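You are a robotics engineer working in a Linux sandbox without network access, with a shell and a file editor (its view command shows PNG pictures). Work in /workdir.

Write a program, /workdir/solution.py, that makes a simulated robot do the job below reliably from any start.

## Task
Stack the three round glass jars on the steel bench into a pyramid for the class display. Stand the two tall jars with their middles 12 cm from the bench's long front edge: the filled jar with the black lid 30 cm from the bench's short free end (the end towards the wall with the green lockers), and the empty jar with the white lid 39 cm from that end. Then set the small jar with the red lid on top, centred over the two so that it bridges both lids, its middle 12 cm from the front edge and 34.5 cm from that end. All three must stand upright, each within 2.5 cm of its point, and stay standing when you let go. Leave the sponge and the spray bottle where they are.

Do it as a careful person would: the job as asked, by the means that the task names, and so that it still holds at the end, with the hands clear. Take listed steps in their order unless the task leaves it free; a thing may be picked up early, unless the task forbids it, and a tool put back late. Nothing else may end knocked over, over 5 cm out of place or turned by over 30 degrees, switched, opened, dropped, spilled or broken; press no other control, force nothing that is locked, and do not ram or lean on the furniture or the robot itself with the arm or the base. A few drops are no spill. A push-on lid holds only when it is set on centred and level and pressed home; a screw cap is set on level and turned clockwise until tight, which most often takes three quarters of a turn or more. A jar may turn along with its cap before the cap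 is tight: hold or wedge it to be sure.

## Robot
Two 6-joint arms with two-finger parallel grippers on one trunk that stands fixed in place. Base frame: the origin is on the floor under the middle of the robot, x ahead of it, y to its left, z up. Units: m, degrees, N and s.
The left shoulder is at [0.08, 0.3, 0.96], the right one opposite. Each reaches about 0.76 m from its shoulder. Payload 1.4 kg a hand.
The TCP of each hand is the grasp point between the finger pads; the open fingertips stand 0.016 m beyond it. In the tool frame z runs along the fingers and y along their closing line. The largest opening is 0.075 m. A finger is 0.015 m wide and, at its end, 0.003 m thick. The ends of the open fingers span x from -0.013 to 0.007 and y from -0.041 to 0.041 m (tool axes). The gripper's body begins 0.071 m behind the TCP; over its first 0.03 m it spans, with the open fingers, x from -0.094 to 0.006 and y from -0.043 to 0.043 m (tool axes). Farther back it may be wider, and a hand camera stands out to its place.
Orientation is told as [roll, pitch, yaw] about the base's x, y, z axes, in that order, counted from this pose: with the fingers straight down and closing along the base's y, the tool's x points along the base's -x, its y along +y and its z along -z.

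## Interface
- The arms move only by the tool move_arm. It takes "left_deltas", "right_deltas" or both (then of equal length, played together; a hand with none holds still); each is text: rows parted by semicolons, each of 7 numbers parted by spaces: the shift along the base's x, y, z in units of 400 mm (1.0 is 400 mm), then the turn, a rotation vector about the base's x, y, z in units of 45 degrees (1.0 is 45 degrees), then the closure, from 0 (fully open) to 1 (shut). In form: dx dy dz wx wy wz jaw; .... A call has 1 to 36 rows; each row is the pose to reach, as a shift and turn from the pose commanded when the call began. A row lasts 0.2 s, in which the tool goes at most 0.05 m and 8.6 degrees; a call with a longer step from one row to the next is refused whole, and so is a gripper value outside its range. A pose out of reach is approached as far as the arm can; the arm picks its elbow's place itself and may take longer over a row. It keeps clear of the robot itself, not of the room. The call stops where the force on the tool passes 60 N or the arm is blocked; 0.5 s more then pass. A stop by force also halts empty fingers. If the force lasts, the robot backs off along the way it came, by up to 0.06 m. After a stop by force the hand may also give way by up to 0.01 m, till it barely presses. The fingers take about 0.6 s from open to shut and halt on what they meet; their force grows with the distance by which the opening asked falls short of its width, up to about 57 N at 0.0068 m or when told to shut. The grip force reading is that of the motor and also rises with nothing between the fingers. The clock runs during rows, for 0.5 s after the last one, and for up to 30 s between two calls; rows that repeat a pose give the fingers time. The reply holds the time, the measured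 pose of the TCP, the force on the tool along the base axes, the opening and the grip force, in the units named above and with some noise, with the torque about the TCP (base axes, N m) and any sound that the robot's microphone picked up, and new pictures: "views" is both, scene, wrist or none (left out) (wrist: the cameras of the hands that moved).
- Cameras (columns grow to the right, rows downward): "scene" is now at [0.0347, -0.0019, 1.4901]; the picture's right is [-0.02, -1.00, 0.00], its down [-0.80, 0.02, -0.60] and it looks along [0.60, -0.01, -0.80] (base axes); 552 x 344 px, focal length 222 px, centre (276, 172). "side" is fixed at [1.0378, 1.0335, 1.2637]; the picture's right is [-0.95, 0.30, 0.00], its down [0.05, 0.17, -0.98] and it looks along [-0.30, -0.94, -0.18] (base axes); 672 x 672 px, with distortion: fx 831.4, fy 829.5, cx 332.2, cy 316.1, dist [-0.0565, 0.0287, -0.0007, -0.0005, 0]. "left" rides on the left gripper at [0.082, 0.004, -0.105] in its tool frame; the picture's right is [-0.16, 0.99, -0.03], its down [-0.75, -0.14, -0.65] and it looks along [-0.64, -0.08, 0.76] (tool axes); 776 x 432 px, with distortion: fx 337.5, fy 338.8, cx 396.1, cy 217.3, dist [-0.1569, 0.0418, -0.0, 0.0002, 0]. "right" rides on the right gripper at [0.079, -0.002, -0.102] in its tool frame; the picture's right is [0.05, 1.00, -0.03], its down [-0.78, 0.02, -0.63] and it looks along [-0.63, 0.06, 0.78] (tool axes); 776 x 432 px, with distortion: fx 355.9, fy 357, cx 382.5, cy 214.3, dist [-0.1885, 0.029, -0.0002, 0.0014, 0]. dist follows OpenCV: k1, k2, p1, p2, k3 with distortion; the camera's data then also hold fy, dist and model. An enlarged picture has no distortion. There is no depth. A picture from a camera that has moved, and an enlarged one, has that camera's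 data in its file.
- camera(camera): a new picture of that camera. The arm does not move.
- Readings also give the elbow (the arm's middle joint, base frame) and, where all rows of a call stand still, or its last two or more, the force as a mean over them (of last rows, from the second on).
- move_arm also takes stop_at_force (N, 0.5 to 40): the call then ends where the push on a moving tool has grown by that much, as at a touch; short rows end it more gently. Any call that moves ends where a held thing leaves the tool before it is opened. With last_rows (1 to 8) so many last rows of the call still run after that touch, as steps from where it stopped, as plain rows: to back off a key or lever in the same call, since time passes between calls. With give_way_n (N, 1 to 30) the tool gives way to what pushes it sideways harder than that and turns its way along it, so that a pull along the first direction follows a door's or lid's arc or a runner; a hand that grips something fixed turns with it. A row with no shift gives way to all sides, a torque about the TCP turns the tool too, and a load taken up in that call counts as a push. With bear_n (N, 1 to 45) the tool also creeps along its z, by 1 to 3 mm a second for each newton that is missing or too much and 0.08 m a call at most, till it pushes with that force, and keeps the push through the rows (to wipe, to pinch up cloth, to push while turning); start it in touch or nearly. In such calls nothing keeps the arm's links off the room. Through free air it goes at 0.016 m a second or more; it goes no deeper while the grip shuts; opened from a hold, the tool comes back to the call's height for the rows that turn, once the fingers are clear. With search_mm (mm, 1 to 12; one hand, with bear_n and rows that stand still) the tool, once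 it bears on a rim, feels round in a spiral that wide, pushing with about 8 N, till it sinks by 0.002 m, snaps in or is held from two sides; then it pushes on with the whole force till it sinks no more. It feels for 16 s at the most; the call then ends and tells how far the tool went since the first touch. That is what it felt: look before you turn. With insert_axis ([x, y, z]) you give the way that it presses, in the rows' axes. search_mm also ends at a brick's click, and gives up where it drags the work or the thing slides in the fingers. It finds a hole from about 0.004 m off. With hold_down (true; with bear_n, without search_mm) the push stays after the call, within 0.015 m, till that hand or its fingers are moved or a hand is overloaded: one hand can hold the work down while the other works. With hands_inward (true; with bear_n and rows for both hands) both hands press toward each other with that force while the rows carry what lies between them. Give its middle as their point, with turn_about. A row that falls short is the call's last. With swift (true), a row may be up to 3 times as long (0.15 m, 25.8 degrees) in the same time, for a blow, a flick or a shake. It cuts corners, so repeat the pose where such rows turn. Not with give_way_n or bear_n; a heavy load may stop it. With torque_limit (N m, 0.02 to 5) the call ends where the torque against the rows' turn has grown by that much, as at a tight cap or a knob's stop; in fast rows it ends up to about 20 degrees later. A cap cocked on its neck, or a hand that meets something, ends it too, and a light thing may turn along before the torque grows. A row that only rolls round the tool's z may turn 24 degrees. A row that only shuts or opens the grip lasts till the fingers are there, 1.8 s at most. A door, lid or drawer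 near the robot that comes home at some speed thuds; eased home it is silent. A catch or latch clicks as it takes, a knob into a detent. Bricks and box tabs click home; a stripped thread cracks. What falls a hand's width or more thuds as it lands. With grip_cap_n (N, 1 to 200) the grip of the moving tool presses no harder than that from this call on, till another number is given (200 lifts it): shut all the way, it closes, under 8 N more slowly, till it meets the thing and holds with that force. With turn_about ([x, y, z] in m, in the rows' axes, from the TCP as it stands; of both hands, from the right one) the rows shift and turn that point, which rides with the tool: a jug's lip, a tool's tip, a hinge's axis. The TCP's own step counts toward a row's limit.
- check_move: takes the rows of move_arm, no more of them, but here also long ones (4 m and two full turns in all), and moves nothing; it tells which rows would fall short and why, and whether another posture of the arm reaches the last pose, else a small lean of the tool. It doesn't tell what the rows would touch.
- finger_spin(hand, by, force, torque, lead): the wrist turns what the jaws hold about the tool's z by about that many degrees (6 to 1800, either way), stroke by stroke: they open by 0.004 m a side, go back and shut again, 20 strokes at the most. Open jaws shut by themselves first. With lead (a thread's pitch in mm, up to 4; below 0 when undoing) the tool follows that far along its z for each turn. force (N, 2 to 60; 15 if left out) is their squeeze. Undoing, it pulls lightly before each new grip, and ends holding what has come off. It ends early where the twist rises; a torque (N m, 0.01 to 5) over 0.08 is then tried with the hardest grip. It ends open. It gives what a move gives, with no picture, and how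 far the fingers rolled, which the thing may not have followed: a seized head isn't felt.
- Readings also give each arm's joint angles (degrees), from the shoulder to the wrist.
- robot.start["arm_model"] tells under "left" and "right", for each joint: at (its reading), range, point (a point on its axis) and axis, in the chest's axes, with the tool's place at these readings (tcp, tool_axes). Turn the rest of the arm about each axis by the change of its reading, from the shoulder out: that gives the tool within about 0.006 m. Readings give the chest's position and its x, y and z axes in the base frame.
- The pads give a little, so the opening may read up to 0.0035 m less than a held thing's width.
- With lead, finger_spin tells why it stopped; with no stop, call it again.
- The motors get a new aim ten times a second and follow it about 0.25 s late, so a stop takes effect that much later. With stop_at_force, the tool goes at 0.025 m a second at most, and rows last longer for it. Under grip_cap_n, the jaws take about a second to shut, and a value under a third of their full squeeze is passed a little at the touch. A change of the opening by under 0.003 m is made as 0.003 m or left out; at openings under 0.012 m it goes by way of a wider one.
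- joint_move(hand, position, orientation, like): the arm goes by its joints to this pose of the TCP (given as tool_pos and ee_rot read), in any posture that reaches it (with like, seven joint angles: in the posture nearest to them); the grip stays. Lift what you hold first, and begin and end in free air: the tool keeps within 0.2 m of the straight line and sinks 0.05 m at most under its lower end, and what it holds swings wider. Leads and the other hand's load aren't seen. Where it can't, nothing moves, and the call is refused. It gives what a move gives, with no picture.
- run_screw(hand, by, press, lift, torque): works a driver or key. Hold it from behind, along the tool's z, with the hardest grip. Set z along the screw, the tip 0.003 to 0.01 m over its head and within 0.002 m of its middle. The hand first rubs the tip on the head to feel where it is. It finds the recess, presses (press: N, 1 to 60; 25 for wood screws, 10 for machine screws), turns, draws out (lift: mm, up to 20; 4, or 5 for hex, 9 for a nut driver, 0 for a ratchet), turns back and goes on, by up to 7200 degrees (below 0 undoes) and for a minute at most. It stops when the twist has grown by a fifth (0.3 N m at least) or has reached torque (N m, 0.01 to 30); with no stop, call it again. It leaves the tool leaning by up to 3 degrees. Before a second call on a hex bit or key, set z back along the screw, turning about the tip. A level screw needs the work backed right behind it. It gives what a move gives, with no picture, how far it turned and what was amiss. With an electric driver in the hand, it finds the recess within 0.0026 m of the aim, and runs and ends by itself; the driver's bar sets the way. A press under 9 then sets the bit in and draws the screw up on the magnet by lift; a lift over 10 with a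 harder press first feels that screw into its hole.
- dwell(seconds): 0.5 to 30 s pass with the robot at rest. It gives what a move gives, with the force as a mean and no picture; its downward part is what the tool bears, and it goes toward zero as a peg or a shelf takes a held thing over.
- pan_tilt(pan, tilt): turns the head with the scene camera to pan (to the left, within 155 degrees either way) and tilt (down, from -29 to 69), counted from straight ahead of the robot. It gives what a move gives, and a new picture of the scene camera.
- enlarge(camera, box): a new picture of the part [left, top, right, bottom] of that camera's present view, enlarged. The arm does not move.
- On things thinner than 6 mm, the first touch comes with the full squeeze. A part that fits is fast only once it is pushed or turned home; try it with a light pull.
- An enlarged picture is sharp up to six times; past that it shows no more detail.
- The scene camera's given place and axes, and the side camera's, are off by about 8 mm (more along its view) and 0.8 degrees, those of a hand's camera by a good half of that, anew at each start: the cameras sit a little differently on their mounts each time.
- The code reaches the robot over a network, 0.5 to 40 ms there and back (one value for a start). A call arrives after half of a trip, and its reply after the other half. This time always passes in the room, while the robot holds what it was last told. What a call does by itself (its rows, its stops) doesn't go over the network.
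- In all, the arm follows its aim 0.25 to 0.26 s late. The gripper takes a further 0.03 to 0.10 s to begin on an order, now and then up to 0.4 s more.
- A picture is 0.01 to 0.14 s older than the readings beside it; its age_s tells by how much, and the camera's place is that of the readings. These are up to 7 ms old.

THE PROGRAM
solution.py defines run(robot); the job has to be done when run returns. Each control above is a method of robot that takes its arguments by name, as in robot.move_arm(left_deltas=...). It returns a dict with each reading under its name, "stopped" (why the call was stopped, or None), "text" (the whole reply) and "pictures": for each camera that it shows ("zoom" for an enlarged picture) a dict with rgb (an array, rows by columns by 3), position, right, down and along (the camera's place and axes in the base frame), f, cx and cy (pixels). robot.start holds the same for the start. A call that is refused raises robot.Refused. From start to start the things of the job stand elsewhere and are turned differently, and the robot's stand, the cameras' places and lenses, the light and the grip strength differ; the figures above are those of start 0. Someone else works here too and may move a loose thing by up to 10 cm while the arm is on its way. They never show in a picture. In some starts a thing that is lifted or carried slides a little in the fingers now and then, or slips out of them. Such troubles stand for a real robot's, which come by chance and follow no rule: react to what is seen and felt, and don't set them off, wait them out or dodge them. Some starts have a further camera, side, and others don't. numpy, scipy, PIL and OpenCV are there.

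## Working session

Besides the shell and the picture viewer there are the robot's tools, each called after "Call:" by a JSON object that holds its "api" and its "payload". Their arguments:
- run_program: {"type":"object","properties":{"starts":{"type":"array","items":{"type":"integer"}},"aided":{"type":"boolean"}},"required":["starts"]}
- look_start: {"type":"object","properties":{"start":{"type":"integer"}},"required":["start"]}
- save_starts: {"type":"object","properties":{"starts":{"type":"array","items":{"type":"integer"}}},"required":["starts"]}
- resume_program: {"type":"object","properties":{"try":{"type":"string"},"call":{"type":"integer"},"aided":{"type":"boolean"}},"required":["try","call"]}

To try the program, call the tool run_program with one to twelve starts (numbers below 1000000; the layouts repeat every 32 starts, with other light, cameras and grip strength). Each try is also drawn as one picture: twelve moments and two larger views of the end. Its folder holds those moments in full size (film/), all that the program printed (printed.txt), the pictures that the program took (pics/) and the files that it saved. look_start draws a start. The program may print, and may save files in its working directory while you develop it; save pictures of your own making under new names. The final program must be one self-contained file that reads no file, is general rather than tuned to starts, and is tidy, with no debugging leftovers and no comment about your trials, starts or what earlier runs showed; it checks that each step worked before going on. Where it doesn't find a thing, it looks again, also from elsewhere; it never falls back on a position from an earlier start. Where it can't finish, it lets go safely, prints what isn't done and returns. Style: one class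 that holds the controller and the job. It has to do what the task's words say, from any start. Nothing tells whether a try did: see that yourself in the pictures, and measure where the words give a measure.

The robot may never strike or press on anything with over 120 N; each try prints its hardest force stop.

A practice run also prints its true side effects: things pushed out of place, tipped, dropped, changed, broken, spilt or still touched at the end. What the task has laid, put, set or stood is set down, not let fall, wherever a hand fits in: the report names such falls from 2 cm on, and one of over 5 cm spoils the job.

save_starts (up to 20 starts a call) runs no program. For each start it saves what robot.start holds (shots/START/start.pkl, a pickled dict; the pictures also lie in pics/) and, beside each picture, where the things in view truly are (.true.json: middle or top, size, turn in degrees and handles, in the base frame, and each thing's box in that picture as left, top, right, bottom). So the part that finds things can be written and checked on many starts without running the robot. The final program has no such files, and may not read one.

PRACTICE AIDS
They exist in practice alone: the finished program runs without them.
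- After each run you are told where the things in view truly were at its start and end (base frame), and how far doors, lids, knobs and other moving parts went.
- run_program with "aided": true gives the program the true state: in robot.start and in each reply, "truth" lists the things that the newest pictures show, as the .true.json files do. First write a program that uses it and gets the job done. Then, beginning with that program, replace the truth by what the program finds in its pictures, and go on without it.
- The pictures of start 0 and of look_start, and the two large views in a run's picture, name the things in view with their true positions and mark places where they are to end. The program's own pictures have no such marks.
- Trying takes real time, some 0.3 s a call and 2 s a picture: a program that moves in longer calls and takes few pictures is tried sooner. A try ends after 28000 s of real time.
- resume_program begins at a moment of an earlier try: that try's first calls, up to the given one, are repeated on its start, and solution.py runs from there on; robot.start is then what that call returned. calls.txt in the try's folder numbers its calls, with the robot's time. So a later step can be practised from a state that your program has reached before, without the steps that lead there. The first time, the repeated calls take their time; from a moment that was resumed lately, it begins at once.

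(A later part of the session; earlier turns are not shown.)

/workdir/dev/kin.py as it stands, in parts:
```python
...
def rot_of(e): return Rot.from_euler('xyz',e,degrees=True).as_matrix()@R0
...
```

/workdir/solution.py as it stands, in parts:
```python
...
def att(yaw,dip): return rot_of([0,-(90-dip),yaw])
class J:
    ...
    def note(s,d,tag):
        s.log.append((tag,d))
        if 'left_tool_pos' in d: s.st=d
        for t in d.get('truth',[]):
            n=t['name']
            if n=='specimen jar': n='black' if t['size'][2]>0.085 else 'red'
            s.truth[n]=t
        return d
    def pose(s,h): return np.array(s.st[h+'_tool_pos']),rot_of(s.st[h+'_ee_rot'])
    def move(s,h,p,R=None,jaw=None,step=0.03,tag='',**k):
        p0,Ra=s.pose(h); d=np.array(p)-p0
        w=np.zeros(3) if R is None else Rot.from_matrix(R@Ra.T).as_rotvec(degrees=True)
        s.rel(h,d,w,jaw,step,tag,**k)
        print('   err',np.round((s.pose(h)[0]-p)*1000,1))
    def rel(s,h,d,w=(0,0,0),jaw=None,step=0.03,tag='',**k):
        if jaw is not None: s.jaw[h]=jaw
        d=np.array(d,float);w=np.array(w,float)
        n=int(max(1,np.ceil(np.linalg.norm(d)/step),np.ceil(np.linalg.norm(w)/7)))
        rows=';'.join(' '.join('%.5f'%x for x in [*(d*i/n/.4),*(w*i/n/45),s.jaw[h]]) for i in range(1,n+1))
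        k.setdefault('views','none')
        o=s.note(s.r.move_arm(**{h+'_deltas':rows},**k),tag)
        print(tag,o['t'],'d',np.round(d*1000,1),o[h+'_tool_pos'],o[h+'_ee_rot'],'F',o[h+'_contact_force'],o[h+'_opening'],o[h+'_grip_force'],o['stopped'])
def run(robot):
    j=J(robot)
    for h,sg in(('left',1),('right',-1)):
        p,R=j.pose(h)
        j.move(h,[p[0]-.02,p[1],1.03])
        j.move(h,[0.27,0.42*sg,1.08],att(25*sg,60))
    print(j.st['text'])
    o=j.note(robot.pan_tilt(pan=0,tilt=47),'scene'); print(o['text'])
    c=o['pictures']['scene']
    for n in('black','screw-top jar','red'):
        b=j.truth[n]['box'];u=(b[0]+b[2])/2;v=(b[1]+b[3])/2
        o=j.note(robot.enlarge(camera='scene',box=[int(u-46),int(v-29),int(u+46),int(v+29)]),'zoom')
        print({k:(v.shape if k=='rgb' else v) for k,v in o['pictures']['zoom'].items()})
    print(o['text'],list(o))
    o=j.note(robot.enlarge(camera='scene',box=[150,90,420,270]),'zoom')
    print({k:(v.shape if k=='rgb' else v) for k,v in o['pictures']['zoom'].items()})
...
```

Call:
{"api": "run_program", "payload": {"starts": [0], "aided": true}}

```text
start 0: the program crashed; ended at 8 s after 5 calls; force stops 0; side effects: none; picture: runs/002_start0/film.png
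truly, at the start (base frame, m): specimen jar middle [0.689, -0.098, 0.921], turned -91.0 degrees; fluid worktop top [0.751, 0.048, 0.867], turned -91.0 degrees; screw-top jar middle [0.719, 0.106, 0.92], turned 85.0 degrees; specimen jar middle [0.552, 0.202, 0.901], turned 90.0 degrees; sponge middle [0.516, -0.232, 0.883]; lid middle [0.719, 0.106, 0.969], turned 85.0 degrees; fluid pump outlet valve middle [0.625, 0.557, 1.083], turned to -0.0 degrees (shut 0.0, open 90.0); fluid cupboard left door middle [0.46, 0.275, 0.469], turned to 0.0 degrees (shut 0.0, open 100.0); fluid cupboard right door middle [0.451, -0.165, 0.469], turned to 0.0 degrees (shut 0.0, open 100.0)
truly, at the end (base frame, m): specimen jar middle [0.689, -0.098, 0.921], turned -91.0 degrees; fluid worktop top [0.751, 0.048, 0.867], turned -91.0 degrees; screw-top jar middle [0.719, 0.106, 0.92], turned 85.0 degrees; specimen jar middle [0.552, 0.202, 0.901], turned 90.0 degrees; sponge middle [0.516, -0.232, 0.883]; fluid pump outlet valve middle [0.625, 0.557, 1.083], turned to -0.0 degrees (shut 0.0, open 90.0)
truly, parts that move: fluid pump outlet valve turns from 0 (shut) to 90 (open) degrees: -0 at the start, -0 to -0 on the way, -0 at the end; fluid cupboard left door turns from 0 (shut) to 100 (open) degrees: 0 at the start, 0 to 0 on the way, 0 at the end; fluid cupboard right door turns from 0 (shut) to 100 (open) degrees: 0 at the start, 0 to 0 on the way, 0 at the end
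 1.6 d [-20.    0.  143.5] [0.3806, 0.2987, 1.0133] [-0.4, 0.3, -0.4] F [3.1, 1.1, -0.7] 0.075 0.1 None
   err [  2.5  -0.1 -16.7]
 3.3 d [-110.6  121.3   66.7] [0.2667, 0.4197, 1.0867] [0.2, -30.7, 24.9] F [-0.2, -0.5, 1.5] 0.075 0.0 None
   err [-3.3 -0.3  6.7]
 4.8 d [-20.    0.  144.6] [0.3783, -0.2974, 1.0137] [0.3, 0.5, 0.6] F [1.1, -0.6, -2.5] 0.075 0.0 None
   err [  0.7   0.2 -16.3]
 6.5 d [-108.3 -122.6   66.3] [0.2703, -0.4212, 1.0853] [-0.1, -30.6, -25.3] F [3.1, -0.9, 4.4] 0.075 0.0 None
   err [ 0.3 -1.2  5.3]
t: 6.5
left_tool_pos: [0.2668, 0.4197, 1.0867]
left_ee_rot: [0.2, -30.7, 24.9]
left_contact_force: [1.3, 1.0, 1.8]
left_torque: [-0.02, 0.09, -0.03]
left_opening: 0.075
left_grip_force: 0.0
left_joint angles: [-31.1, -20.6, 0.0, 98.8, 71.3, 87.0, -5.4]
left_elbow: [-0.002, 0.2621, 1.2071]
right_tool_pos: [0.2703, -0.4212, 1.0853]
right_ee_rot: [-0.1, -30.6, -25.3]
right_contact_force: [3.1, -0.9, 4.4]
right_torque: [0.02, 0.12, -0.09]
right_opening: 0.075
right_grip_force: 0.0
right_joint angles: [-31.0, -19.9, 0.0, 98.7, 70.8, 87.2, -4.9]
right_elbow: [-0.0, -0.2641, 1.2081]
right joints allow a turn about the tool's z of: [130.0, -120.0]
chest position: [0.0001, -0.0, 0.9599]
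chest axes: [[1.0, 0.0, 0.0], [0.0, 1.0, 0.0], [0.0, 0.0, 1.0]]
head pan, tilt: [-1.3, 52.8]
t: 7.6
left_tool_pos: [0.2667, 0.4198, 1.0867]
left_ee_rot: [0.2, -30.7, 24.9]
left_contact_force: [1.1, 0.3, 2.5]
left_torque: [-0.03, 0.05, 0.0]
left_opening: 0.075
left_grip_force: 0.2
left_joint angles: [-31.2, -20.6, 0.0, 98.8, 71.3, 87.0, -5.4]
left_elbow: [-0.002, 0.2621, 1.2071]
right_tool_pos: [0.2701, -0.4211, 1.0849]
right_ee_rot: [-0.1, -30.5, -25.3]
right_contact_force: [2.2, 0.0, 2.6]
right_torque: [0.02, 0.06, -0.07]
right_opening: 0.075
right_grip_force: 0.0
right_joint angles: [-31.0, -20.0, 0.0, 98.8, 70.8, 87.2, -4.9]
right_elbow: [-0.0, -0.2641, 1.2081]
chest position: [0.0001, -0.0, 0.9599]
chest axes: [[1.0, 0.0, 0.0], [0.0, 1.0, 0.0], [0.0, 0.0, 1.0]]
head pan, tilt: [0.0, 46.9]
Traceback (most recent call last):
  File "solution.py", line 40, in run
    b=j.truth[n]['box'];u=(b[0]+b[2])/2;v=(b[1]+b[3])/2
      ~~~~~~~~~~^^^^^^^
KeyError: 'box'
```

```bash
cd /workdir; python3 - <<'E'
s=open('solution.py').read()
s=s.replace("b=j.truth[n]['box'];u=(b[0]+b[2])/2;v=(b[1]+b[3])/2","q=np.array(j.truth[n]['centre'])-c['position'];u=c['cx']+c['f']*(q@c['right'])/(q@c['along']);v=c['cy']+c['f']*(q@c['down'])/(q@c['along'])")
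s=s.replace("print(j.st['text'])","").replace("'scene'); print(o['text'])","'scene')")
open('solution.py','w').write(s)
E
```

```text
(no output)
```

Call:
{"api": "run_program", "payload": {"starts": [0], "aided": true}}

```text
start 0: the program ran to its end; ended at 50 s after 53 calls; force stops 0; side effects: none; picture: runs/003_start0/film.png
truly, at the start (base frame, m): specimen jar middle [0.689, -0.098, 0.921], turned -91.0 degrees; fluid worktop top [0.751, 0.048, 0.867], turned -91.0 degrees; screw-top jar middle [0.719, 0.106, 0.92], turned 85.0 degrees; specimen jar middle [0.552, 0.202, 0.901], turned 90.0 degrees; sponge middle [0.516, -0.232, 0.883]; lid middle [0.719, 0.106, 0.969], turned 85.0 degrees; fluid pump outlet valve middle [0.625, 0.557, 1.083], turned to -0.0 degrees (shut 0.0, open 90.0); fluid cupboard left door middle [0.46, 0.275, 0.469], turned to 0.0 degrees (shut 0.0, open 100.0); fluid cupboard right door middle [0.451, -0.165, 0.469], turned to 0.0 degrees (shut 0.0, open 100.0)
truly, at the end (base frame, m): specimen jar middle [0.689, -0.098, 0.921], turned -91.0 degrees; fluid worktop top [0.751, 0.048, 0.867], turned -91.0 degrees; screw-top jar middle [0.719, 0.106, 0.92], turned 85.0 degrees; specimen jar middle [0.552, 0.202, 0.901], turned 90.0 degrees; sponge middle [0.516, -0.232, 0.883]; fluid pump outlet valve middle [0.625, 0.557, 1.083], turned to -0.0 degrees (shut 0.0, open 90.0); fluid pump switch middle [0.557, 0.711, 0.94], turned to -24.0 degrees (shut -24.0, open 24.0)
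truly, parts that move: fluid pump outlet valve turns from 0 (shut) to 90 (open) degrees: -0 at the start, -0 to -0 on the way, -0 at the end; fluid cupboard left door turns from 0 (shut) to 100 (open) degrees: 0 at the start, 0 to 0 on the way, 0 at the end; fluid cupboard right door turns from 0 (shut) to 100 (open) degrees: 0 at the start, 0 to 0 on the way, 0 at the end; second disinfectant bottle trigger turns from 0 (shut) to 20 (open) degrees: -0 at the start, -0 to -0 on the way, -0 at the end; fluid pump switch turns from -24 (shut) to 24 (open) degrees: -24 at the start, -24 to -24 on the way, -24 at the end
 -58.7, 17.9] F [1.4, 0.6, -1.4] 0.075 0.0 None
   err [  2.7   1.9 -11.1]
 28.4 d [-288.4 -281.1    3.1] [0.2672, -0.4239, 1.0836] [-0.1, -30.4, -25.6] F [0.0, 1.2, -1.2] 0.075 0.1 None
   err [-2.8 -3.9  3.6]
 32.0 d [ 317.4 -275.1    2.6] [0.5827, 0.1487, 1.0898] [-0.4, -65.1, -16.0] F [-6.7, 3.1, -4.1] 0.075 0.0 None
   err [-2.   3.2  0.8]
look 32.7 d [ 2.  -3.2 -0.8] [0.5849, 0.1453, 1.0883] [-0.4, -65.0, -16.3] F [-4.4, 2.0, -2.1] 0.075 0.1 None
   err [ 0.2 -0.2 -0.7]
 33.9 d [ 47.8 -13.9 -49.3] [0.6341, 0.1295, 1.0406] [0.4, -65.1, -16.9] F [0.9, 0.7, -0.2] 0.075 0.0 None
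   err [ 1.4 -1.9  1.6]
look 34.6 d [-1.4  1.9 -1.6] [0.6354, 0.1299, 1.0416] [0.4, -65.6, -16.9] F [2.1, -0.5, 1.8] 0.075 0.0 None
   err [ 2.7 -1.5  2.6]
 35.6 d [ 16.4  -4.1 -42.6] [0.6502, 0.1267, 1.0009] [0.2, -65.0, -16.6] F [-6.9, 2.3, -0.9] 0.075 0.1 None
   err [-1.6  0.9  1.9]
look 36.3 d [ 1.6 -0.9 -1.9] [0.6509, 0.1261, 0.995] [0.2, -64.6, -16.6] F [-4.1, 1.0, -0.5] 0.075 0.1 None
   err [-0.9  0.3 -4. ]
 37.0 d [0.3 1.  0. ] [0.6509, 0.127, 0.9953] [0.2, -64.6, -16.5] F [1.1, -0.5, 1.1] 0.075 0.1 None
 37.7 d [0.3 1.  0. ] [0.6509, 0.127, 0.995] [0.2, -64.6, -16.5] F [-3.0, 1.8, -0.3] 0.075 0.1 None
 38.4 d [0.3 1.  0. ] [0.651, 0.1274, 0.9951] [0.2, -64.6, -16.5] F [-3.0, 0.2, 0.1] 0.075 0.3 None
 39.1 d [0.3 1.  0. ] [0.651, 0.1274, 0.995] [0.2, -64.6, -16.5] F [-2.2, -0.7, 0.6] 0.075 0.0 None
 39.9 d [-0.3 -1.  -0. ] [0.651, 0.1274, 0.995] [0.2, -64.6, -16.5] F [-3.1, 1.3, 0.4] 0.075 0.0 None
 40.6 d [-0.3 -1.  -0. ] [0.6511, 0.1271, 0.9953] [0.2, -64.7, -16.5] F [-0.3, -0.3, 1.3] 0.075 0.0 None
 41.3 d [-0.3 -1.  -0. ] [0.651, 0.1257, 0.9956] [0.2, -64.7, -16.6] F [2.4, -0.2, 1.1] 0.075 0.1 None
 42.0 d [-0.3 -1.  -0. ] [0.6512, 0.1258, 0.9956] [0.2, -64.7, -16.6] F [-0.8, -0.1, 1.5] 0.075 0.1 None
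 42.7 d [-0.3 -1.  -0. ] [0.6508, 0.1251, 0.9955] [0.2, -64.7, -16.7] F [-1.4, 0.4, 1.5] 0.075 0.0 None
 43.4 d [-0.3 -1.  -0. ] [0.6506, 0.1247, 0.9954] [0.2, -64.7, -16.7] F [-1.4, 1.4, 0.2] 0.075 0.2 None
 44.1 d [0.6 1.9 0. ] [0.6509, 0.1255, 0.9954] [0.2, -64.7, -16.6] F [-4.5, 0.4, -0.2] 0.075 0.0 None
 44.9 d [0.6 1.9 0. ] [0.6512, 0.1265, 0.9957] [0.2, -64.7, -16.5] F [-3.0, 1.4, 0.5] 0.075 0.1 None
 46.2 d [-66.5  19.   93.3] [0.5899, 0.1454, 1.0845] [-0.1, -65.2, -16.2] F [7.4, -3.2, 2.3] 0.075 0.1 None
   err [ 5.2 -0.1 -4.5]
 49.7 d [-319.9  274.6   -4.5] [0.2663, 0.4198, 1.078] [0.0, -29.3, 25.1] F [-0.5, -2.6, -5.5] 0.075 0.1 None
   err [-3.7 -0.2 -2. ]
```

```bash
cd /workdir/runs/003_start0; ls . pics film; head -c 6000 printed.txt | cut -c1-420
```

```text
.:
calls.txt
film
film.png
log.pkl
pics
printed.txt
solution.py

film:
00_0s.png
01_6s.png
02_8s.png
03_13s.png
04_15s.png
05_21s.png
06_28s.png
07_33s.png
08_35s.png
09_41s.png
10_50s.png
11_50s.png

pics:
000_left.json
000_left.png
000_right.json
000_right.png
000_scene.json
000_scene.png
000_side.json
000_side.png
006_scene.json
006_scene.png
007_zoom.json
007_zoom.png
008_zoom.json
008_zoom.png
009_zoom.json
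009_zoom.png
010_zoom.json
010_zoom.png
012_right.json
012_right.png
012_scene.json
012_scene.png
014_right.json
014_right.png
014_scene.json
014_scene.png
016_right.json
016_right.png
016_scene.json
016_scene.png
030_side.json
030_side.png
031_zoom.json
031_zoom.png
036_left.json
036_left.png
036_scene.json
036_scene.png
038_left.json
038_left.png
038_scene.json
038_scene.png
040_left.json
040_left.png
040_scene.json
040_scene.png
054_side.json
054_side.png
055_zoom.json
055_zoom.png
 1.6 d [-20.    0.  143.5] [0.3806, 0.2987, 1.0128] [-0.4, 0.4, -0.4] F [2.7, 1.0, -1.1] 0.075 0.1 None
   err [  2.5  -0.1 -17.2]
 3.3 d [-110.6  121.3   67.2] [0.2673, 0.4206, 1.0864] [0.1, -30.5, 25.3] F [2.4, -0.2, 3.1] 0.075 0.0 None
   err [-2.7  0.6  6.4]
 4.8 d [-20.    0.  144.6] [0.3791, -0.2977, 1.0137] [0.3, 0.5, 0.5] F [4.0, -0.4, -0.1] 0.075 0.0 None
   err [  1.5  -0.1 -16.3]
 6.5 d [-109.1 -122.3   66.3] [0.2691, -0.4213, 1.0852] [-0.1, -30.5, -25.2] F [2.2, -0.3, 3.0] 0.075 0.0 None
   err [-0.9 -1.3  5.2]
{'position': array([ 4.0800e-02, -1.0000e-04,  1.4986e+00]), 'right': array([-7.e-04, -1.e+00,  0.e+00]), 'down': array([-7.313e-01,  5.000e-04, -6.820e-01]), 'along': array([ 6.820e-01, -5.000e-04, -7.313e-01]), 'f': 1313.6, 'cx': 133.7, 'cy': 296.6, 'age_s': 0.027, 'rgb': (344, 552, 3)}
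{'position': array([ 4.0800e-02, -1.0000e-04,  1.4986e+00]), 'right': array([-7.e-04, -1.e+00,  0.e+00]), 'down': array([-7.313e-01,  5.000e-04, -6.820e-01]), 'along': array([ 6.820e-01, -5.000e-04, -7.313e-01]), 'f': 1313.6, 'cx': 436.1, 'cy': 326.2, 'age_s': 0.047, 'rgb': (344, 552, 3)}
{'position': array([ 4.0800e-02, -1.0000e-04,  1.4986e+00]), 'right': array([-7.e-04, -1.e+00,  0.e+00]), 'down': array([-7.313e-01,  5.000e-04, -6.820e-01]), 'along': array([ 6.820e-01, -5.000e-04, -7.313e-01]), 'f': 1313.6, 'cx': 620.0, 'cy': 118.6, 'age_s': 0.023, 'rgb': (344, 552, 3)}
5.93 times; it has an f, cx and cy of its own ['stopped', 'text', '5.93 times; it has an f, cx and cy of its own', 'truth', 'pictures']
{'position': array([ 4.0800e-02, -1.0000e-04,  1.4986e+00]), 'right': array([-7.e-04, -1.e+00,  0.e+00]), 'down': array([-7.313e-01,  5.000e-04, -6.820e-01]), 'along': array([ 6.820e-01, -5.000e-04, -7.313e-01]), 'f': 423.3, 'cx': 258.8, 'cy': 156.7, 'age_s': 0.023, 'rgb': (344, 552, 3)}
 10.9 d [286.6 280.3   2.8] [0.5534, -0.144, 1.0868] [0.6, -60.3, 16.9] F [-7.5, -3.3, -5.0] 0.075 0.1 None
   err [-2.3 -3.2 -1.2]
look 11.6 d [2.3 3.2 1.2] [0.5567, -0.1394, 1.0903] [0.0, -60.6, 18.1] F [-4.6, -2.6, -3.2] 0.075 0.0 None
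   err [1.  1.4 2.3]
 12.8 d [ 46.6  13.9 -52.3] [0.6002, -0.1252, 1.0377] [-0.3, -59.2, 18.5] F [-5.6, -2.4, -1.5] 0.075 0.1 None
   err [-3.1  0.3 -0.3]
look 13.5 d [ 3.1 -0.3  0.3] [0.6053, -0.125, 1.0414] [-0.2, -60.4, 18.0] F [-6.3, -2.6, -1.3] 0.075 0.0 None
   err [2.  0.5 3.4]
 14.4 d [ 17.1   5.6 -43.4] [0.6244, -0.1171, 1.0032] [-0.2, -61.0, 18.1] F [4.8, 1.8, 1.8] 0.075 0.0 None
   err [2.  2.3 5.2]
look 15.1 d [-2.  -2.3 -5.2] [0.6229, -0.1189, 0.9972] [-0.2, -59.9, 18.0] F [-5.8, -1.8, -1.0] 0.075 0.0 None
   err [ 0.5  0.5 -0.8]
 15.8 d [-0.3  1.   0. ] [0.6229, -0.119, 0.9973] [-0.2, -59.9, 18.1] F [-2.1, -1.0, 0.5] 0.075 0.0 None
 16.6 d [-0.3  1.   0. ] [0.623, -0.1182, 0.9977] [-0.2, -59.9, 18.1] F [-1.1, -0.9, 0.7] 0.075 0.1 None
 17.3 d [-0.3  1.   0. ] [0.6227, -0.1179, 0.9976] [-0.2, -59.9, 18.1] F [-3.4, -1.2, 0.5] 0.075 0.1 None
 18.0 d [-0.3  1.   0. ] [0.6221, -0.1164, 0.9976] [-0.3, -59.9, 18.3] F [-3.4, -0.8, 0.2] 0.075 0.1 None
 18.7 d [ 0.3 -1.  -0. ] [0.6222, -0.1167, 0.9972] [-0.3, -59.9, 18.3] F [-3.0, -0.2, -0.2] 0.075 0.0 None
 19.4 d [ 0.3 -1.  -0. ] [0.6222, -0.1174, 0.9968] [-0.3, -59.9, 18.2] F [-2.6, -1.0, 0.2] 0.075 0.1 None
 20.1 d [ 0.3 -1.  -0. ] [0.6225, -0.1182, 0.9964] [-0.2, -59.8, 18.2] F [-5.8, -2.7, -0.7] 0.075 0.0 None
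 20.9 d [ 0.3 -1.  -0. ] [0.6226, -0.1184, 0.9966] [-0.2, -59.8, 18.1] F [-3.5, -1.4, -0.3] 0.075 0.0 None
 21.6 d [ 0.3 -1.  -0. ] [0.6229, -0.1192, 0.9955] [-0.2, -59.7, 18.1] F [-4.2, -1.3, -0.9] 0.075 0.2 None
 22.3 d [ 0.3 -1.  -0. ] [0.6232, -0.1199, 0.9953] [-0.2, -59.7, 18.0] F [-3.7, -0.1, -0.3] 0.075 0.1 None
 23.0 d [-0.6  1.9  0. ] [0.6229, -0.1191, 0.9953] [-0.3, -59.7, 18.1] F [-4.0, -1.0, 0.0] 0.075 0.1 None
 23.7 d [-0.6  1.9  0. ] [0.6224, -0.1174, 0.9952] [-0.3, -59.7, 18.2] F [-4.3, -1.7, -0.1] 0.075 0.0 None
 25.0 d [-66.7 -23.4  92.8] [0.5584, -0.1389, 1.0769] [-0.1, -58.7, 17.9] F [1.4, 0.6, -1.4] 0.075 0.0 None
   err [  2.7   1.9 -11.1]
 28.4 d [-288.4 -281.1    3.1] [0.2672, -0.4239, 1.0836] [-0.1, -30.4, -25.6] F [0.0, 1.2, -1.2] 0.075 0.1 None
   err [-2.8 -3.9  3.6]
 32.0 d [ 317.4 -275.1    2.6] [0.5827, 0.1487, 1.0898] [-0.4, -65.1, -16.0] F [-6.7, 3.1, -4.1] 0.075 0.0 None
   err [-2.   3.2  0.8]
look 32.7 d [ 2.  -3.2 -0.8] [0.5849, 0.1453, 1.0883] [-0.4, -65.0, -16.3] F [-4.4, 2.0, -2.1] 0.075 0.1 None
   err [ 0.2 -0.2 -0.7]
 33.9 d [ 47.8 -13.9 -49.3] [0.6341, 0.1295, 1.0406] [0.4, -65.1, -16.9] F [0.9, 0.7, -0.2] 0.075 0.0 None
   err [ 1.4 -1.9  1.6]
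look 34.6 d [-1.4  1.9 -1.6] [0.6354, 0.1299, 1.0416] [0.4, -65.6, -16.9] F [2.1, -0.5, 1.8] 0.075 0.0 None
   err [ 2.7 -1.5  2.6]
 35.6 d [ 16.4  -4.1 -42.6] [0.6502, 0.1267, 1.0009] [0.2, -65.0, -16.6] F [-6.9, 2.3, -0.9] 0.075 0.1 None
   err [-1.6  0.9  1.9]
look 36.3 d [ 1.6 -0.9 -1.9] [0.6509, 0.1261, 0.995] [0.2, -64.6, -16.6] F [-4.1, 1.0, -0.5] 0.075 0.1 None
   err [-0.9  0.3 -4. ]
 37.0 d [0.3 1.  0. ] [0.6509, 0.127, 0.9953] [0.2, -64.6, -16.5] F [1.1, -0.5, 1.1] 0.075 0.1 None
 37.7 d [0.3 1.  0. ] [0.6509, 0.127, 0.995] [0.2, -64.6, -16.5] F [-3.0, 1.8, -0.3] 0.075 0.1 None
 38.4 d [0.3 1.  0. ] [0.651, 0.1274, 0.9951] [0.2, -64.6, -16.5] F [-3.0, 0.2, 0.1] 0.075 0.3 None
 39.1 d [0.3 1.  0. ] [0.651, 0.1274, 0.995] [0.2, -64.6, -16.5] F [-2.2, -0.7, 0.6] 0.075 0.0 None
 39.9 d [-0.3 -1.  -0. ] [0.651, 0.1274, 0.995] [0.2, -64.6, -16.5] F [-3.1, 1.3, 0.4] 0.075 0.0 None
 40.6 d [-0.3 -1.  -0. ] [0.6511, 0.1271, 0.9953] [0.2, -64.7, -16.5] F [-0.3, -0.3, 1.3] 0.075 0.0 None
 41.3 d [-0.3 -1.  -0. ] [0.651, 0.1257, 0.9956] [0.2, -64.7, -16.6] F [2.4, -0.2, 1.1] 0.075 0.1 None
 42.0 d [-0.3 -1.  -0. ] [0.6512, 0.1258, 0.9956] [0.2, -64.7, -16.6] F [-0.8, -0.1, 1.5] 0.075 0.1 None
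 42.7 d [-0.3 -1.  -0. ] [0.6508, 0.1251, 0.9955] [0.2, -64.7, -16.7] F [-1.4, 0.4, 1.5] 0.075 0.0 None
 43.4 d [-0.3 -1.  -0. ] [0.6506, 0.1247, 0.9954] [0.2, -64.7, -16.7] F [-1.4, 1.4, 0.2] 0.075 0.2 None
 44.1 d [0.6 1.9 0. ]
```

View /workdir/runs/003_start0/film.png

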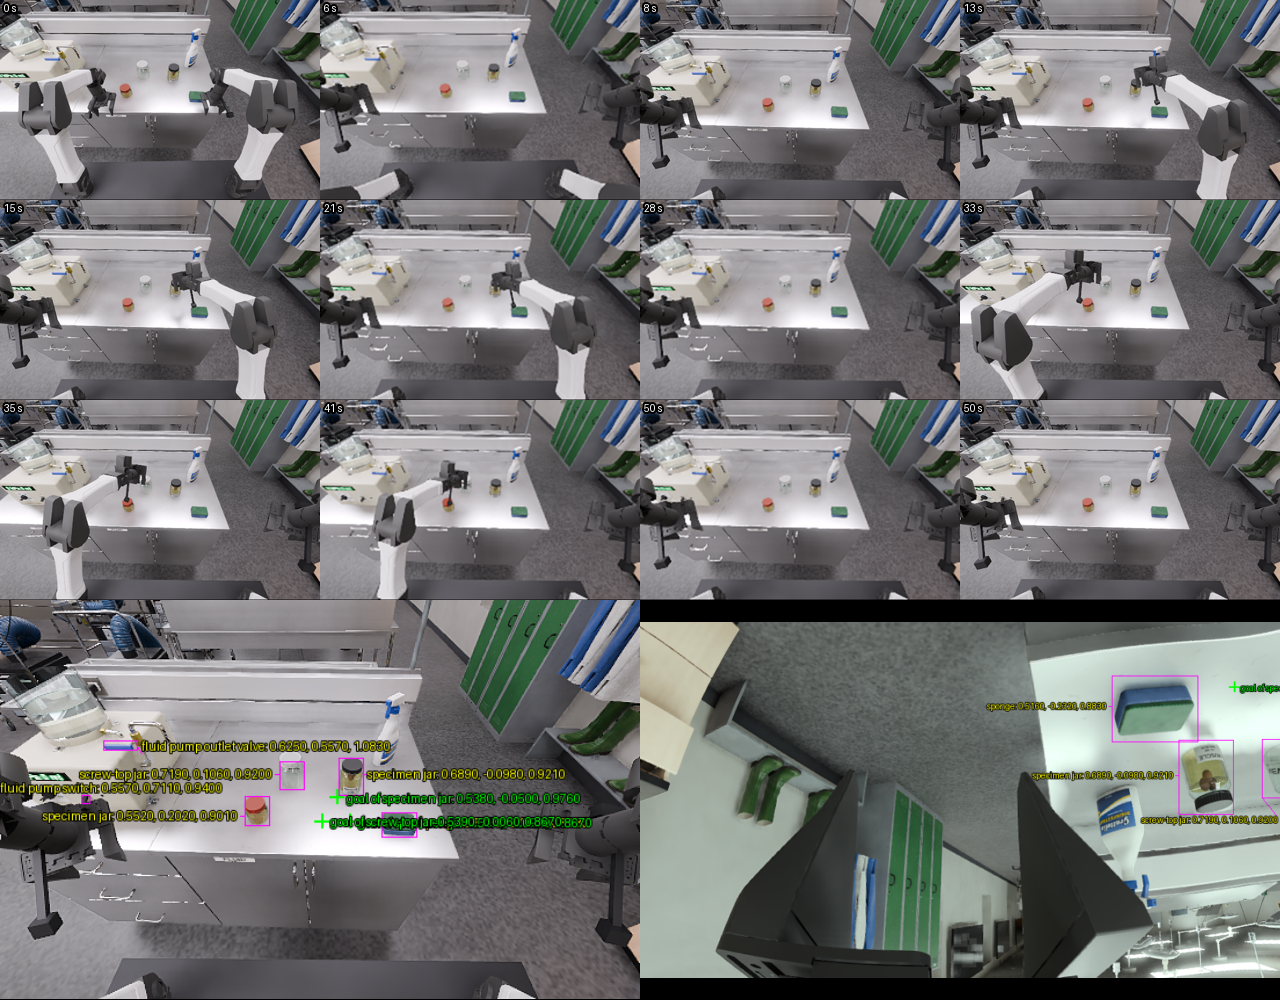

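```bash
cd /workdir; cat > dev/tile.py <<'E'
import cv2,numpy as np,sys
# usage: tile.py out cols width files...   (hand pictures are turned upright)
out,cols,w=sys.argv[1],int(sys.argv[2]),int(sys.argv[3])
ims=[]
for f in sys.argv[4:]:
    im=cv2.imread(f)
    if f.endswith(('left.png','right.png')): im=im[::-1,::-1]
    im=cv2.resize(im,(w,int(im.shape[0]*w/im.shape[1])),interpolation=cv2.INTER_AREA)
    p=f.split('/'); lab=(p[-3] if len(p)>2 else '')+' '+p[-1][:-4]
    cv2.putText(im,lab,(4,14),0,0.45,(0,255,255),1);ims.append(im)
h=max(i.shape[0] for i in ims)
ims=[np.pad(i,((0,h-i.shape[0]),(0,0),(0,0))) for i in ims]
while len(ims)%cols: ims.append(np.zeros_like(ims[0]))
cv2.imwrite(out,np.vstack([np.hstack(ims[i:i+cols]) for i in range(0,len(ims),cols)]))
E
P=runs/003_start0/pics; python3 dev/tile.py dev/a.png 3 552 $P/00[789]_zoom.png $P/01[246]_right.png $P/03[68]_left.png $P/040_left.png; python3 dev/tile.py dev/b.png 2 672 $P/030_side.png $P/054_side.png
```

```text
(no output)
```

View /workdir/dev/a.png

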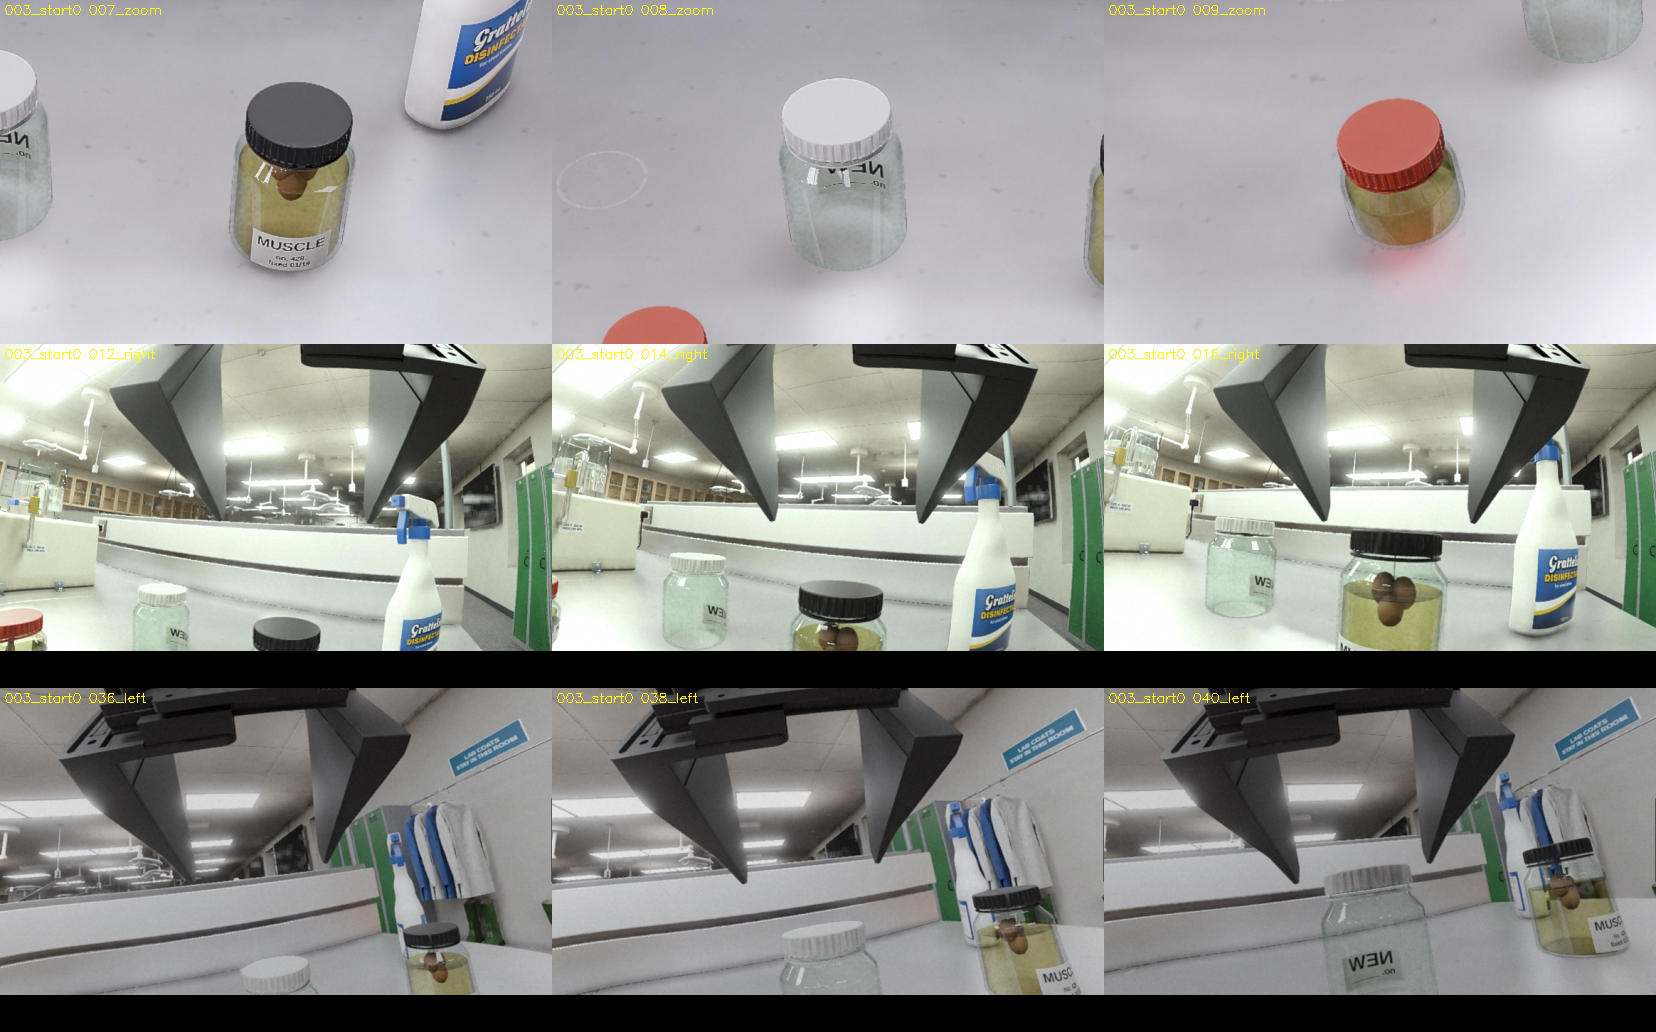

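View /workdir/dev/b.png

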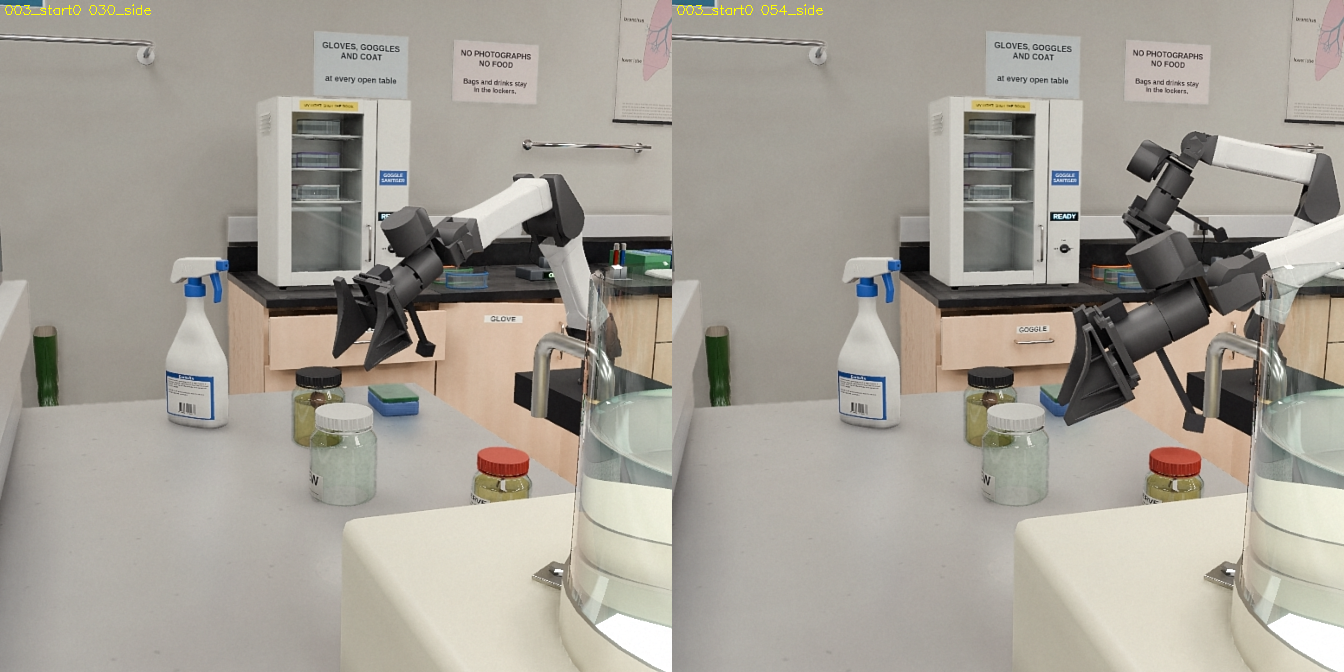

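```bash
cd /workdir; python3 - <<'E'
s=open('solution.py').read()
s=s[:s.index('def run')]
open('dev/base_explore.py','w').write(s)
s+='''
def zoom(j,robot,cam,c,P,half):
    q=np.array(P)-c['position'];z=q@c['along'];u=c['cx']+c['f']*(q@c['right'])/z;v=c['cy']+c['f']*(q@c['down'])/z
    H,W=c['rgb'].shape[:2];a=half*c['f']/z;b=a*H/W
    return j.note(robot.enlarge(camera=cam,box=[int(u-a),int(v-b),int(u+a),int(v+b)]),'zoom')
def run(robot):
    j=J(robot)
    h='left'
    p,R=j.pose(h)
    j.move(h,[p[0]-.02,p[1],1.03])
    j.move(h,[0.5,0.2,1.15],att(-32,0))
    p,R=j.pose(h)
    zoom(j,robot,'side',robot.start['pictures']['side'],p+R@[0,0,-.07],.12)
    R=R@Rot.from_euler('z',90,degrees=True).as_matrix()
    j.move(h,[0.5,0.2,1.18],R)
    p,R=j.pose(h)
    zoom(j,robot,'side',robot.start['pictures']['side'],p+R@[0,0,-.07],.12)
    for jaw in (0,0.2,0.6,1):
        j.rel(h,[0,0,0],jaw=jaw,views='wrist')
    o=j.note(robot.enlarge(camera='left',box=[200,100,600,322]),'zoom')
    print({k:(v.shape if k=='rgb' else v) for k,v in o['pictures']['zoom'].items()})
    pickle.dump(j.log,open('log.pkl','wb'))
'''
open('solution.py','w').write(s)
E
```

```text
(no output)
```

Call:
{"api": "run_program", "payload": {"starts": [0], "aided": true}}

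```text
start 0: the program crashed; ended at 5 s after 3 calls; force stops 0; side effects: none; picture: runs/004_start0/film.png
truly, at the start (base frame, m): specimen jar middle [0.689, -0.098, 0.921], turned -91.0 degrees; fluid worktop top [0.751, 0.048, 0.867], turned -91.0 degrees; screw-top jar middle [0.719, 0.106, 0.92], turned 85.0 degrees; specimen jar middle [0.552, 0.202, 0.901], turned 90.0 degrees; sponge middle [0.516, -0.232, 0.883]; lid middle [0.719, 0.106, 0.969], turned 85.0 degrees; fluid pump outlet valve middle [0.625, 0.557, 1.083], turned to -0.0 degrees (shut 0.0, open 90.0); fluid cupboard left door middle [0.46, 0.275, 0.469], turned to 0.0 degrees (shut 0.0, open 100.0); fluid cupboard right door middle [0.451, -0.165, 0.469], turned to 0.0 degrees (shut 0.0, open 100.0)
truly, at the end (base frame, m): specimen jar middle [0.689, -0.098, 0.921], turned -91.0 degrees; fluid worktop top [0.751, 0.048, 0.867], turned -91.0 degrees; screw-top jar middle [0.719, 0.106, 0.92], turned 85.0 degrees; specimen jar middle [0.552, 0.202, 0.901], turned 90.0 degrees; sponge middle [0.516, -0.232, 0.883]; lid middle [0.719, 0.106, 0.969], turned 85.0 degrees; fluid cupboard right door middle [0.451, -0.165, 0.469], turned to 0.0 degrees (shut 0.0, open 100.0)
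truly, parts that move: fluid pump outlet valve turns from 0 (shut) to 90 (open) degrees: -0 at the start, -0 to -0 on the way, -0 at the end; fluid cupboard left door turns from 0 (shut) to 100 (open) degrees: 0 at the start, 0 to 0 on the way, 0 at the end; fluid cupboard right door turns from 0 (shut) to 100 (open) degrees: 0 at the start, 0 to 0 on the way, 0 at the end
 1.6 d [-20.    0.  143.5] [0.3806, 0.2987, 1.0133] [-0.4, 0.3, -0.4] F [3.1, 1.1, -0.7] 0.075 0.1 None
   err [  2.5  -0.1 -16.7]
 4.9 d [119.4 -98.7 136.7] [0.498, 0.2026, 1.1619] [155.7, -88.7, 172.9] F [-0.4, 0.7, 2.7] 0.075 0.0 None
   err [-2.   2.6 11.9]
Traceback (most recent call last):
  File "solution.py", line 42, in run
    zoom(j,robot,'side',robot.start['pictures']['side'],p+R@[0,0,-.07],.12)
    ~~~~^^^^^^^^^^^^^^^^^^^^^^^^^^^^^^^^^^^^^^^^^^^^^^^^^^^^^^^^^^^^^^^^^^^
  File "solution.py", line 34, in zoom
    return j.note(robot.enlarge(camera=cam,box=[int(u-a),int(v-b),int(u+a),int(v+b)]),'zoom')
                  ~~~~~~~~~~~~~^^^^^^^^^^^^^^^^^^^^^^^^^^^^^^^^^^^^^^^^^^^^^^^^^^^^^^
Refused: 733 is not a number from 0 to 672
```

```bash
cd /workdir; sed -i "s/h='left'/h='right'/; s/\[0.5,0.2,1.15\],att(-32,0)/[0.55,-0.15,1.2],att(-20,0)/; s/\[0.5,0.2,1.18\]/[0.55,-0.15,1.24]/; s/camera='left'/camera='right'/" solution.py
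```

```text
(no output)
```

Call:
{"api": "run_program", "payload": {"starts": [0], "aided": true}}

```text
start 0: the program ran to its end; ended at 12 s after 10 calls; force stops 0; side effects: none; picture: runs/005_start0/film.png
truly, at the start (base frame, m): specimen jar middle [0.689, -0.098, 0.921], turned -91.0 degrees; fluid worktop top [0.751, 0.048, 0.867], turned -91.0 degrees; screw-top jar middle [0.719, 0.106, 0.92], turned 85.0 degrees; specimen jar middle [0.552, 0.202, 0.901], turned 90.0 degrees; sponge middle [0.516, -0.232, 0.883]; lid middle [0.719, 0.106, 0.969], turned 85.0 degrees; fluid pump outlet valve middle [0.625, 0.557, 1.083], turned to -0.0 degrees (shut 0.0, open 90.0); fluid cupboard left door middle [0.46, 0.275, 0.469], turned to 0.0 degrees (shut 0.0, open 100.0); fluid cupboard right door middle [0.451, -0.165, 0.469], turned to 0.0 degrees (shut 0.0, open 100.0)
truly, at the end (base frame, m): specimen jar middle [0.689, -0.098, 0.921], turned -91.0 degrees; fluid worktop top [0.751, 0.048, 0.867], turned -91.0 degrees; screw-top jar middle [0.719, 0.106, 0.92], turned 85.0 degrees; specimen jar middle [0.552, 0.202, 0.901], turned 90.0 degrees; second disinfectant bottle trigger middle [0.817, -0.215, 1.088], turned to -0.0 degrees (shut 0.0, open 20.0); sponge middle [0.516, -0.232, 0.883]; lid middle [0.719, 0.106, 0.969], turned 85.0 degrees; fluid pump outlet valve middle [0.625, 0.557, 1.083], turned to -0.0 degrees (shut 0.0, open 90.0); disinfectant bottle middle [0.843, -0.24, 0.999], turned -43.0 degrees; fluid cupboard left door middle [0.46, 0.275, 0.469], turned to 0.0 degrees (shut 0.0, open 100.0)
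truly, parts that move: fluid pump outlet valve turns from 0 (shut) to 90 (open) degrees: -0 at the start, -0 to -0 on the way, -0 at the end; fluid cupboard left door turns from 0 (shut) to 100 (open) degrees: 0 at the start, 0 to 0 on the way, 0 at the end; fluid cupboard right door turns from 0 (shut) to 100 (open) degrees: 0 at the start, 0 to 0 on the way, 0 at the end; second disinfectant bottle trigger turns from 0 (shut) to 20 (open) degrees: -0 at the start, -0 to -0 on the way, -0 at the end
 1.6 d [-20.    0.  144.6] [0.3805, -0.2971, 1.0147] [0.3, 0.0, 0.6] F [8.4, 0.7, 3.8] 0.075 0.1 None
   err [  2.9   0.8 -15.3]
 4.9 d [169.5 147.1 185.3] [0.5481, -0.1534, 1.2105] [146.9, -88.9, -166.5] F [0.8, 0.6, 3.6] 0.075 0.1 None
   err [-1.9 -3.4 10.5]
 8.0 d [ 1.9  3.4 29.5] [0.5522, -0.1448, 1.2315] [90.0, -0.5, -109.3] F [3.2, 1.6, 2.0] 0.075 0.0 None
   err [ 2.2  5.2 -8.5]
 8.7 d [0. 0. 0.] [0.5522, -0.1448, 1.2315] [90.1, -0.6, -109.4] F [3.1, 2.1, 1.6] 0.075 0.1 None
 9.7 d [0. 0. 0.] [0.552, -0.1455, 1.2307] [90.0, -0.6, -109.4] F [2.7, 1.7, 2.1] 0.06 0.0 None
 10.6 d [0. 0. 0.] [0.552, -0.1455, 1.2307] [90.0, -0.6, -109.4] F [2.8, 2.9, 1.7] 0.03 0.0 None
 11.5 d [0. 0. 0.] [0.552, -0.1455, 1.2307] [90.0, -0.6, -109.4] F [2.8, 1.2, 3.1] 0.0 43.8 None
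{'position': array([ 0.4819, -0.0366,  1.2269]), 'right': array([-0.0094,  0.0708,  0.9974]), 'down': array([-0.8522, -0.5224,  0.029 ]), 'along': array([ 0.5231, -0.8497,  0.0652]), 'f': 629.5, 'cx': 350.0, 'cy': 224.6, 'age_s': 0.036, 'rgb': (436, 776, 3)}
```

```bash
cd /workdir; cat > dev/grid.py <<'E'
import pickle,cv2,numpy as np,sys
sys.path.insert(0,'dev');from kin import *
L=pickle.load(open('runs/005_start0/log.pkl','rb'))
def proj(c,P):
    q=np.atleast_2d(P)-c['position'];z=q@c['along'];x=q@c['right']/z;y=q@c['down']/z
    if 'dist' in c:
        r=x*x+y*y;k=1+c['dist'][0]*r+c['dist'][1]*r*r;x=x*k;y=y*k
    return np.c_[c['cx']+c['f']*x,c['cy']+c.get('fy',c['f'])*y]
ims=[];k=0
for tag,d in L:
    if 'right_tool_pos' in d: p=np.array(d['right_tool_pos']);R=rot_of(d['right_ee_rot'])
    if tag=='zoom' and k<2:
        c=d['pictures']['zoom'];im=c['rgb'][:,:,::-1].copy()
        for a in np.arange(-.12,.121,.02):
            for z in np.arange(-.2,.041,.02):
                u=proj(c,p+R@([a,0,z] if k==0 else [0,a,z]))[0]
                cv2.circle(im,(int(u[0]),int(u[1])),3 if abs(a)+abs(z)<1e-6 else 1,(0,0,255),-1)
        ims.append(im);k+=1
cv2.imwrite('dev/b.png',np.hstack([i[:660,:660] for i in ims]))
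ims=[]
for tag,d in L[1:]:
    if 'right' in d['pictures']:
        p=np.array(d['right_tool_pos']);R=rot_of(d['right_ee_rot'])
        c=d['pictures']['right'];im=c['rgb'][:,:,::-1].copy();w=d['right_opening']/2
        for s in(-1,1):
            for q,col in (((0,0),(0,0,255)),((.007,.016),(0,255,0)),((-.013,.016),(255,0,0)),((.006,-.071),(0,255,255))):
                u=proj(c,p+R@[q[0],s*w,q[1]])[0];cv2.circle(im,(int(u[0]),int(u[1])),2,col,-1)
        ims.append(im[::-1,::-1])
cv2.imwrite('dev/a.png',np.vstack([np.hstack(ims[:2]),np.hstack(ims[2:4])]))
E
python3 dev/grid.py
```

```text
(no output)
```

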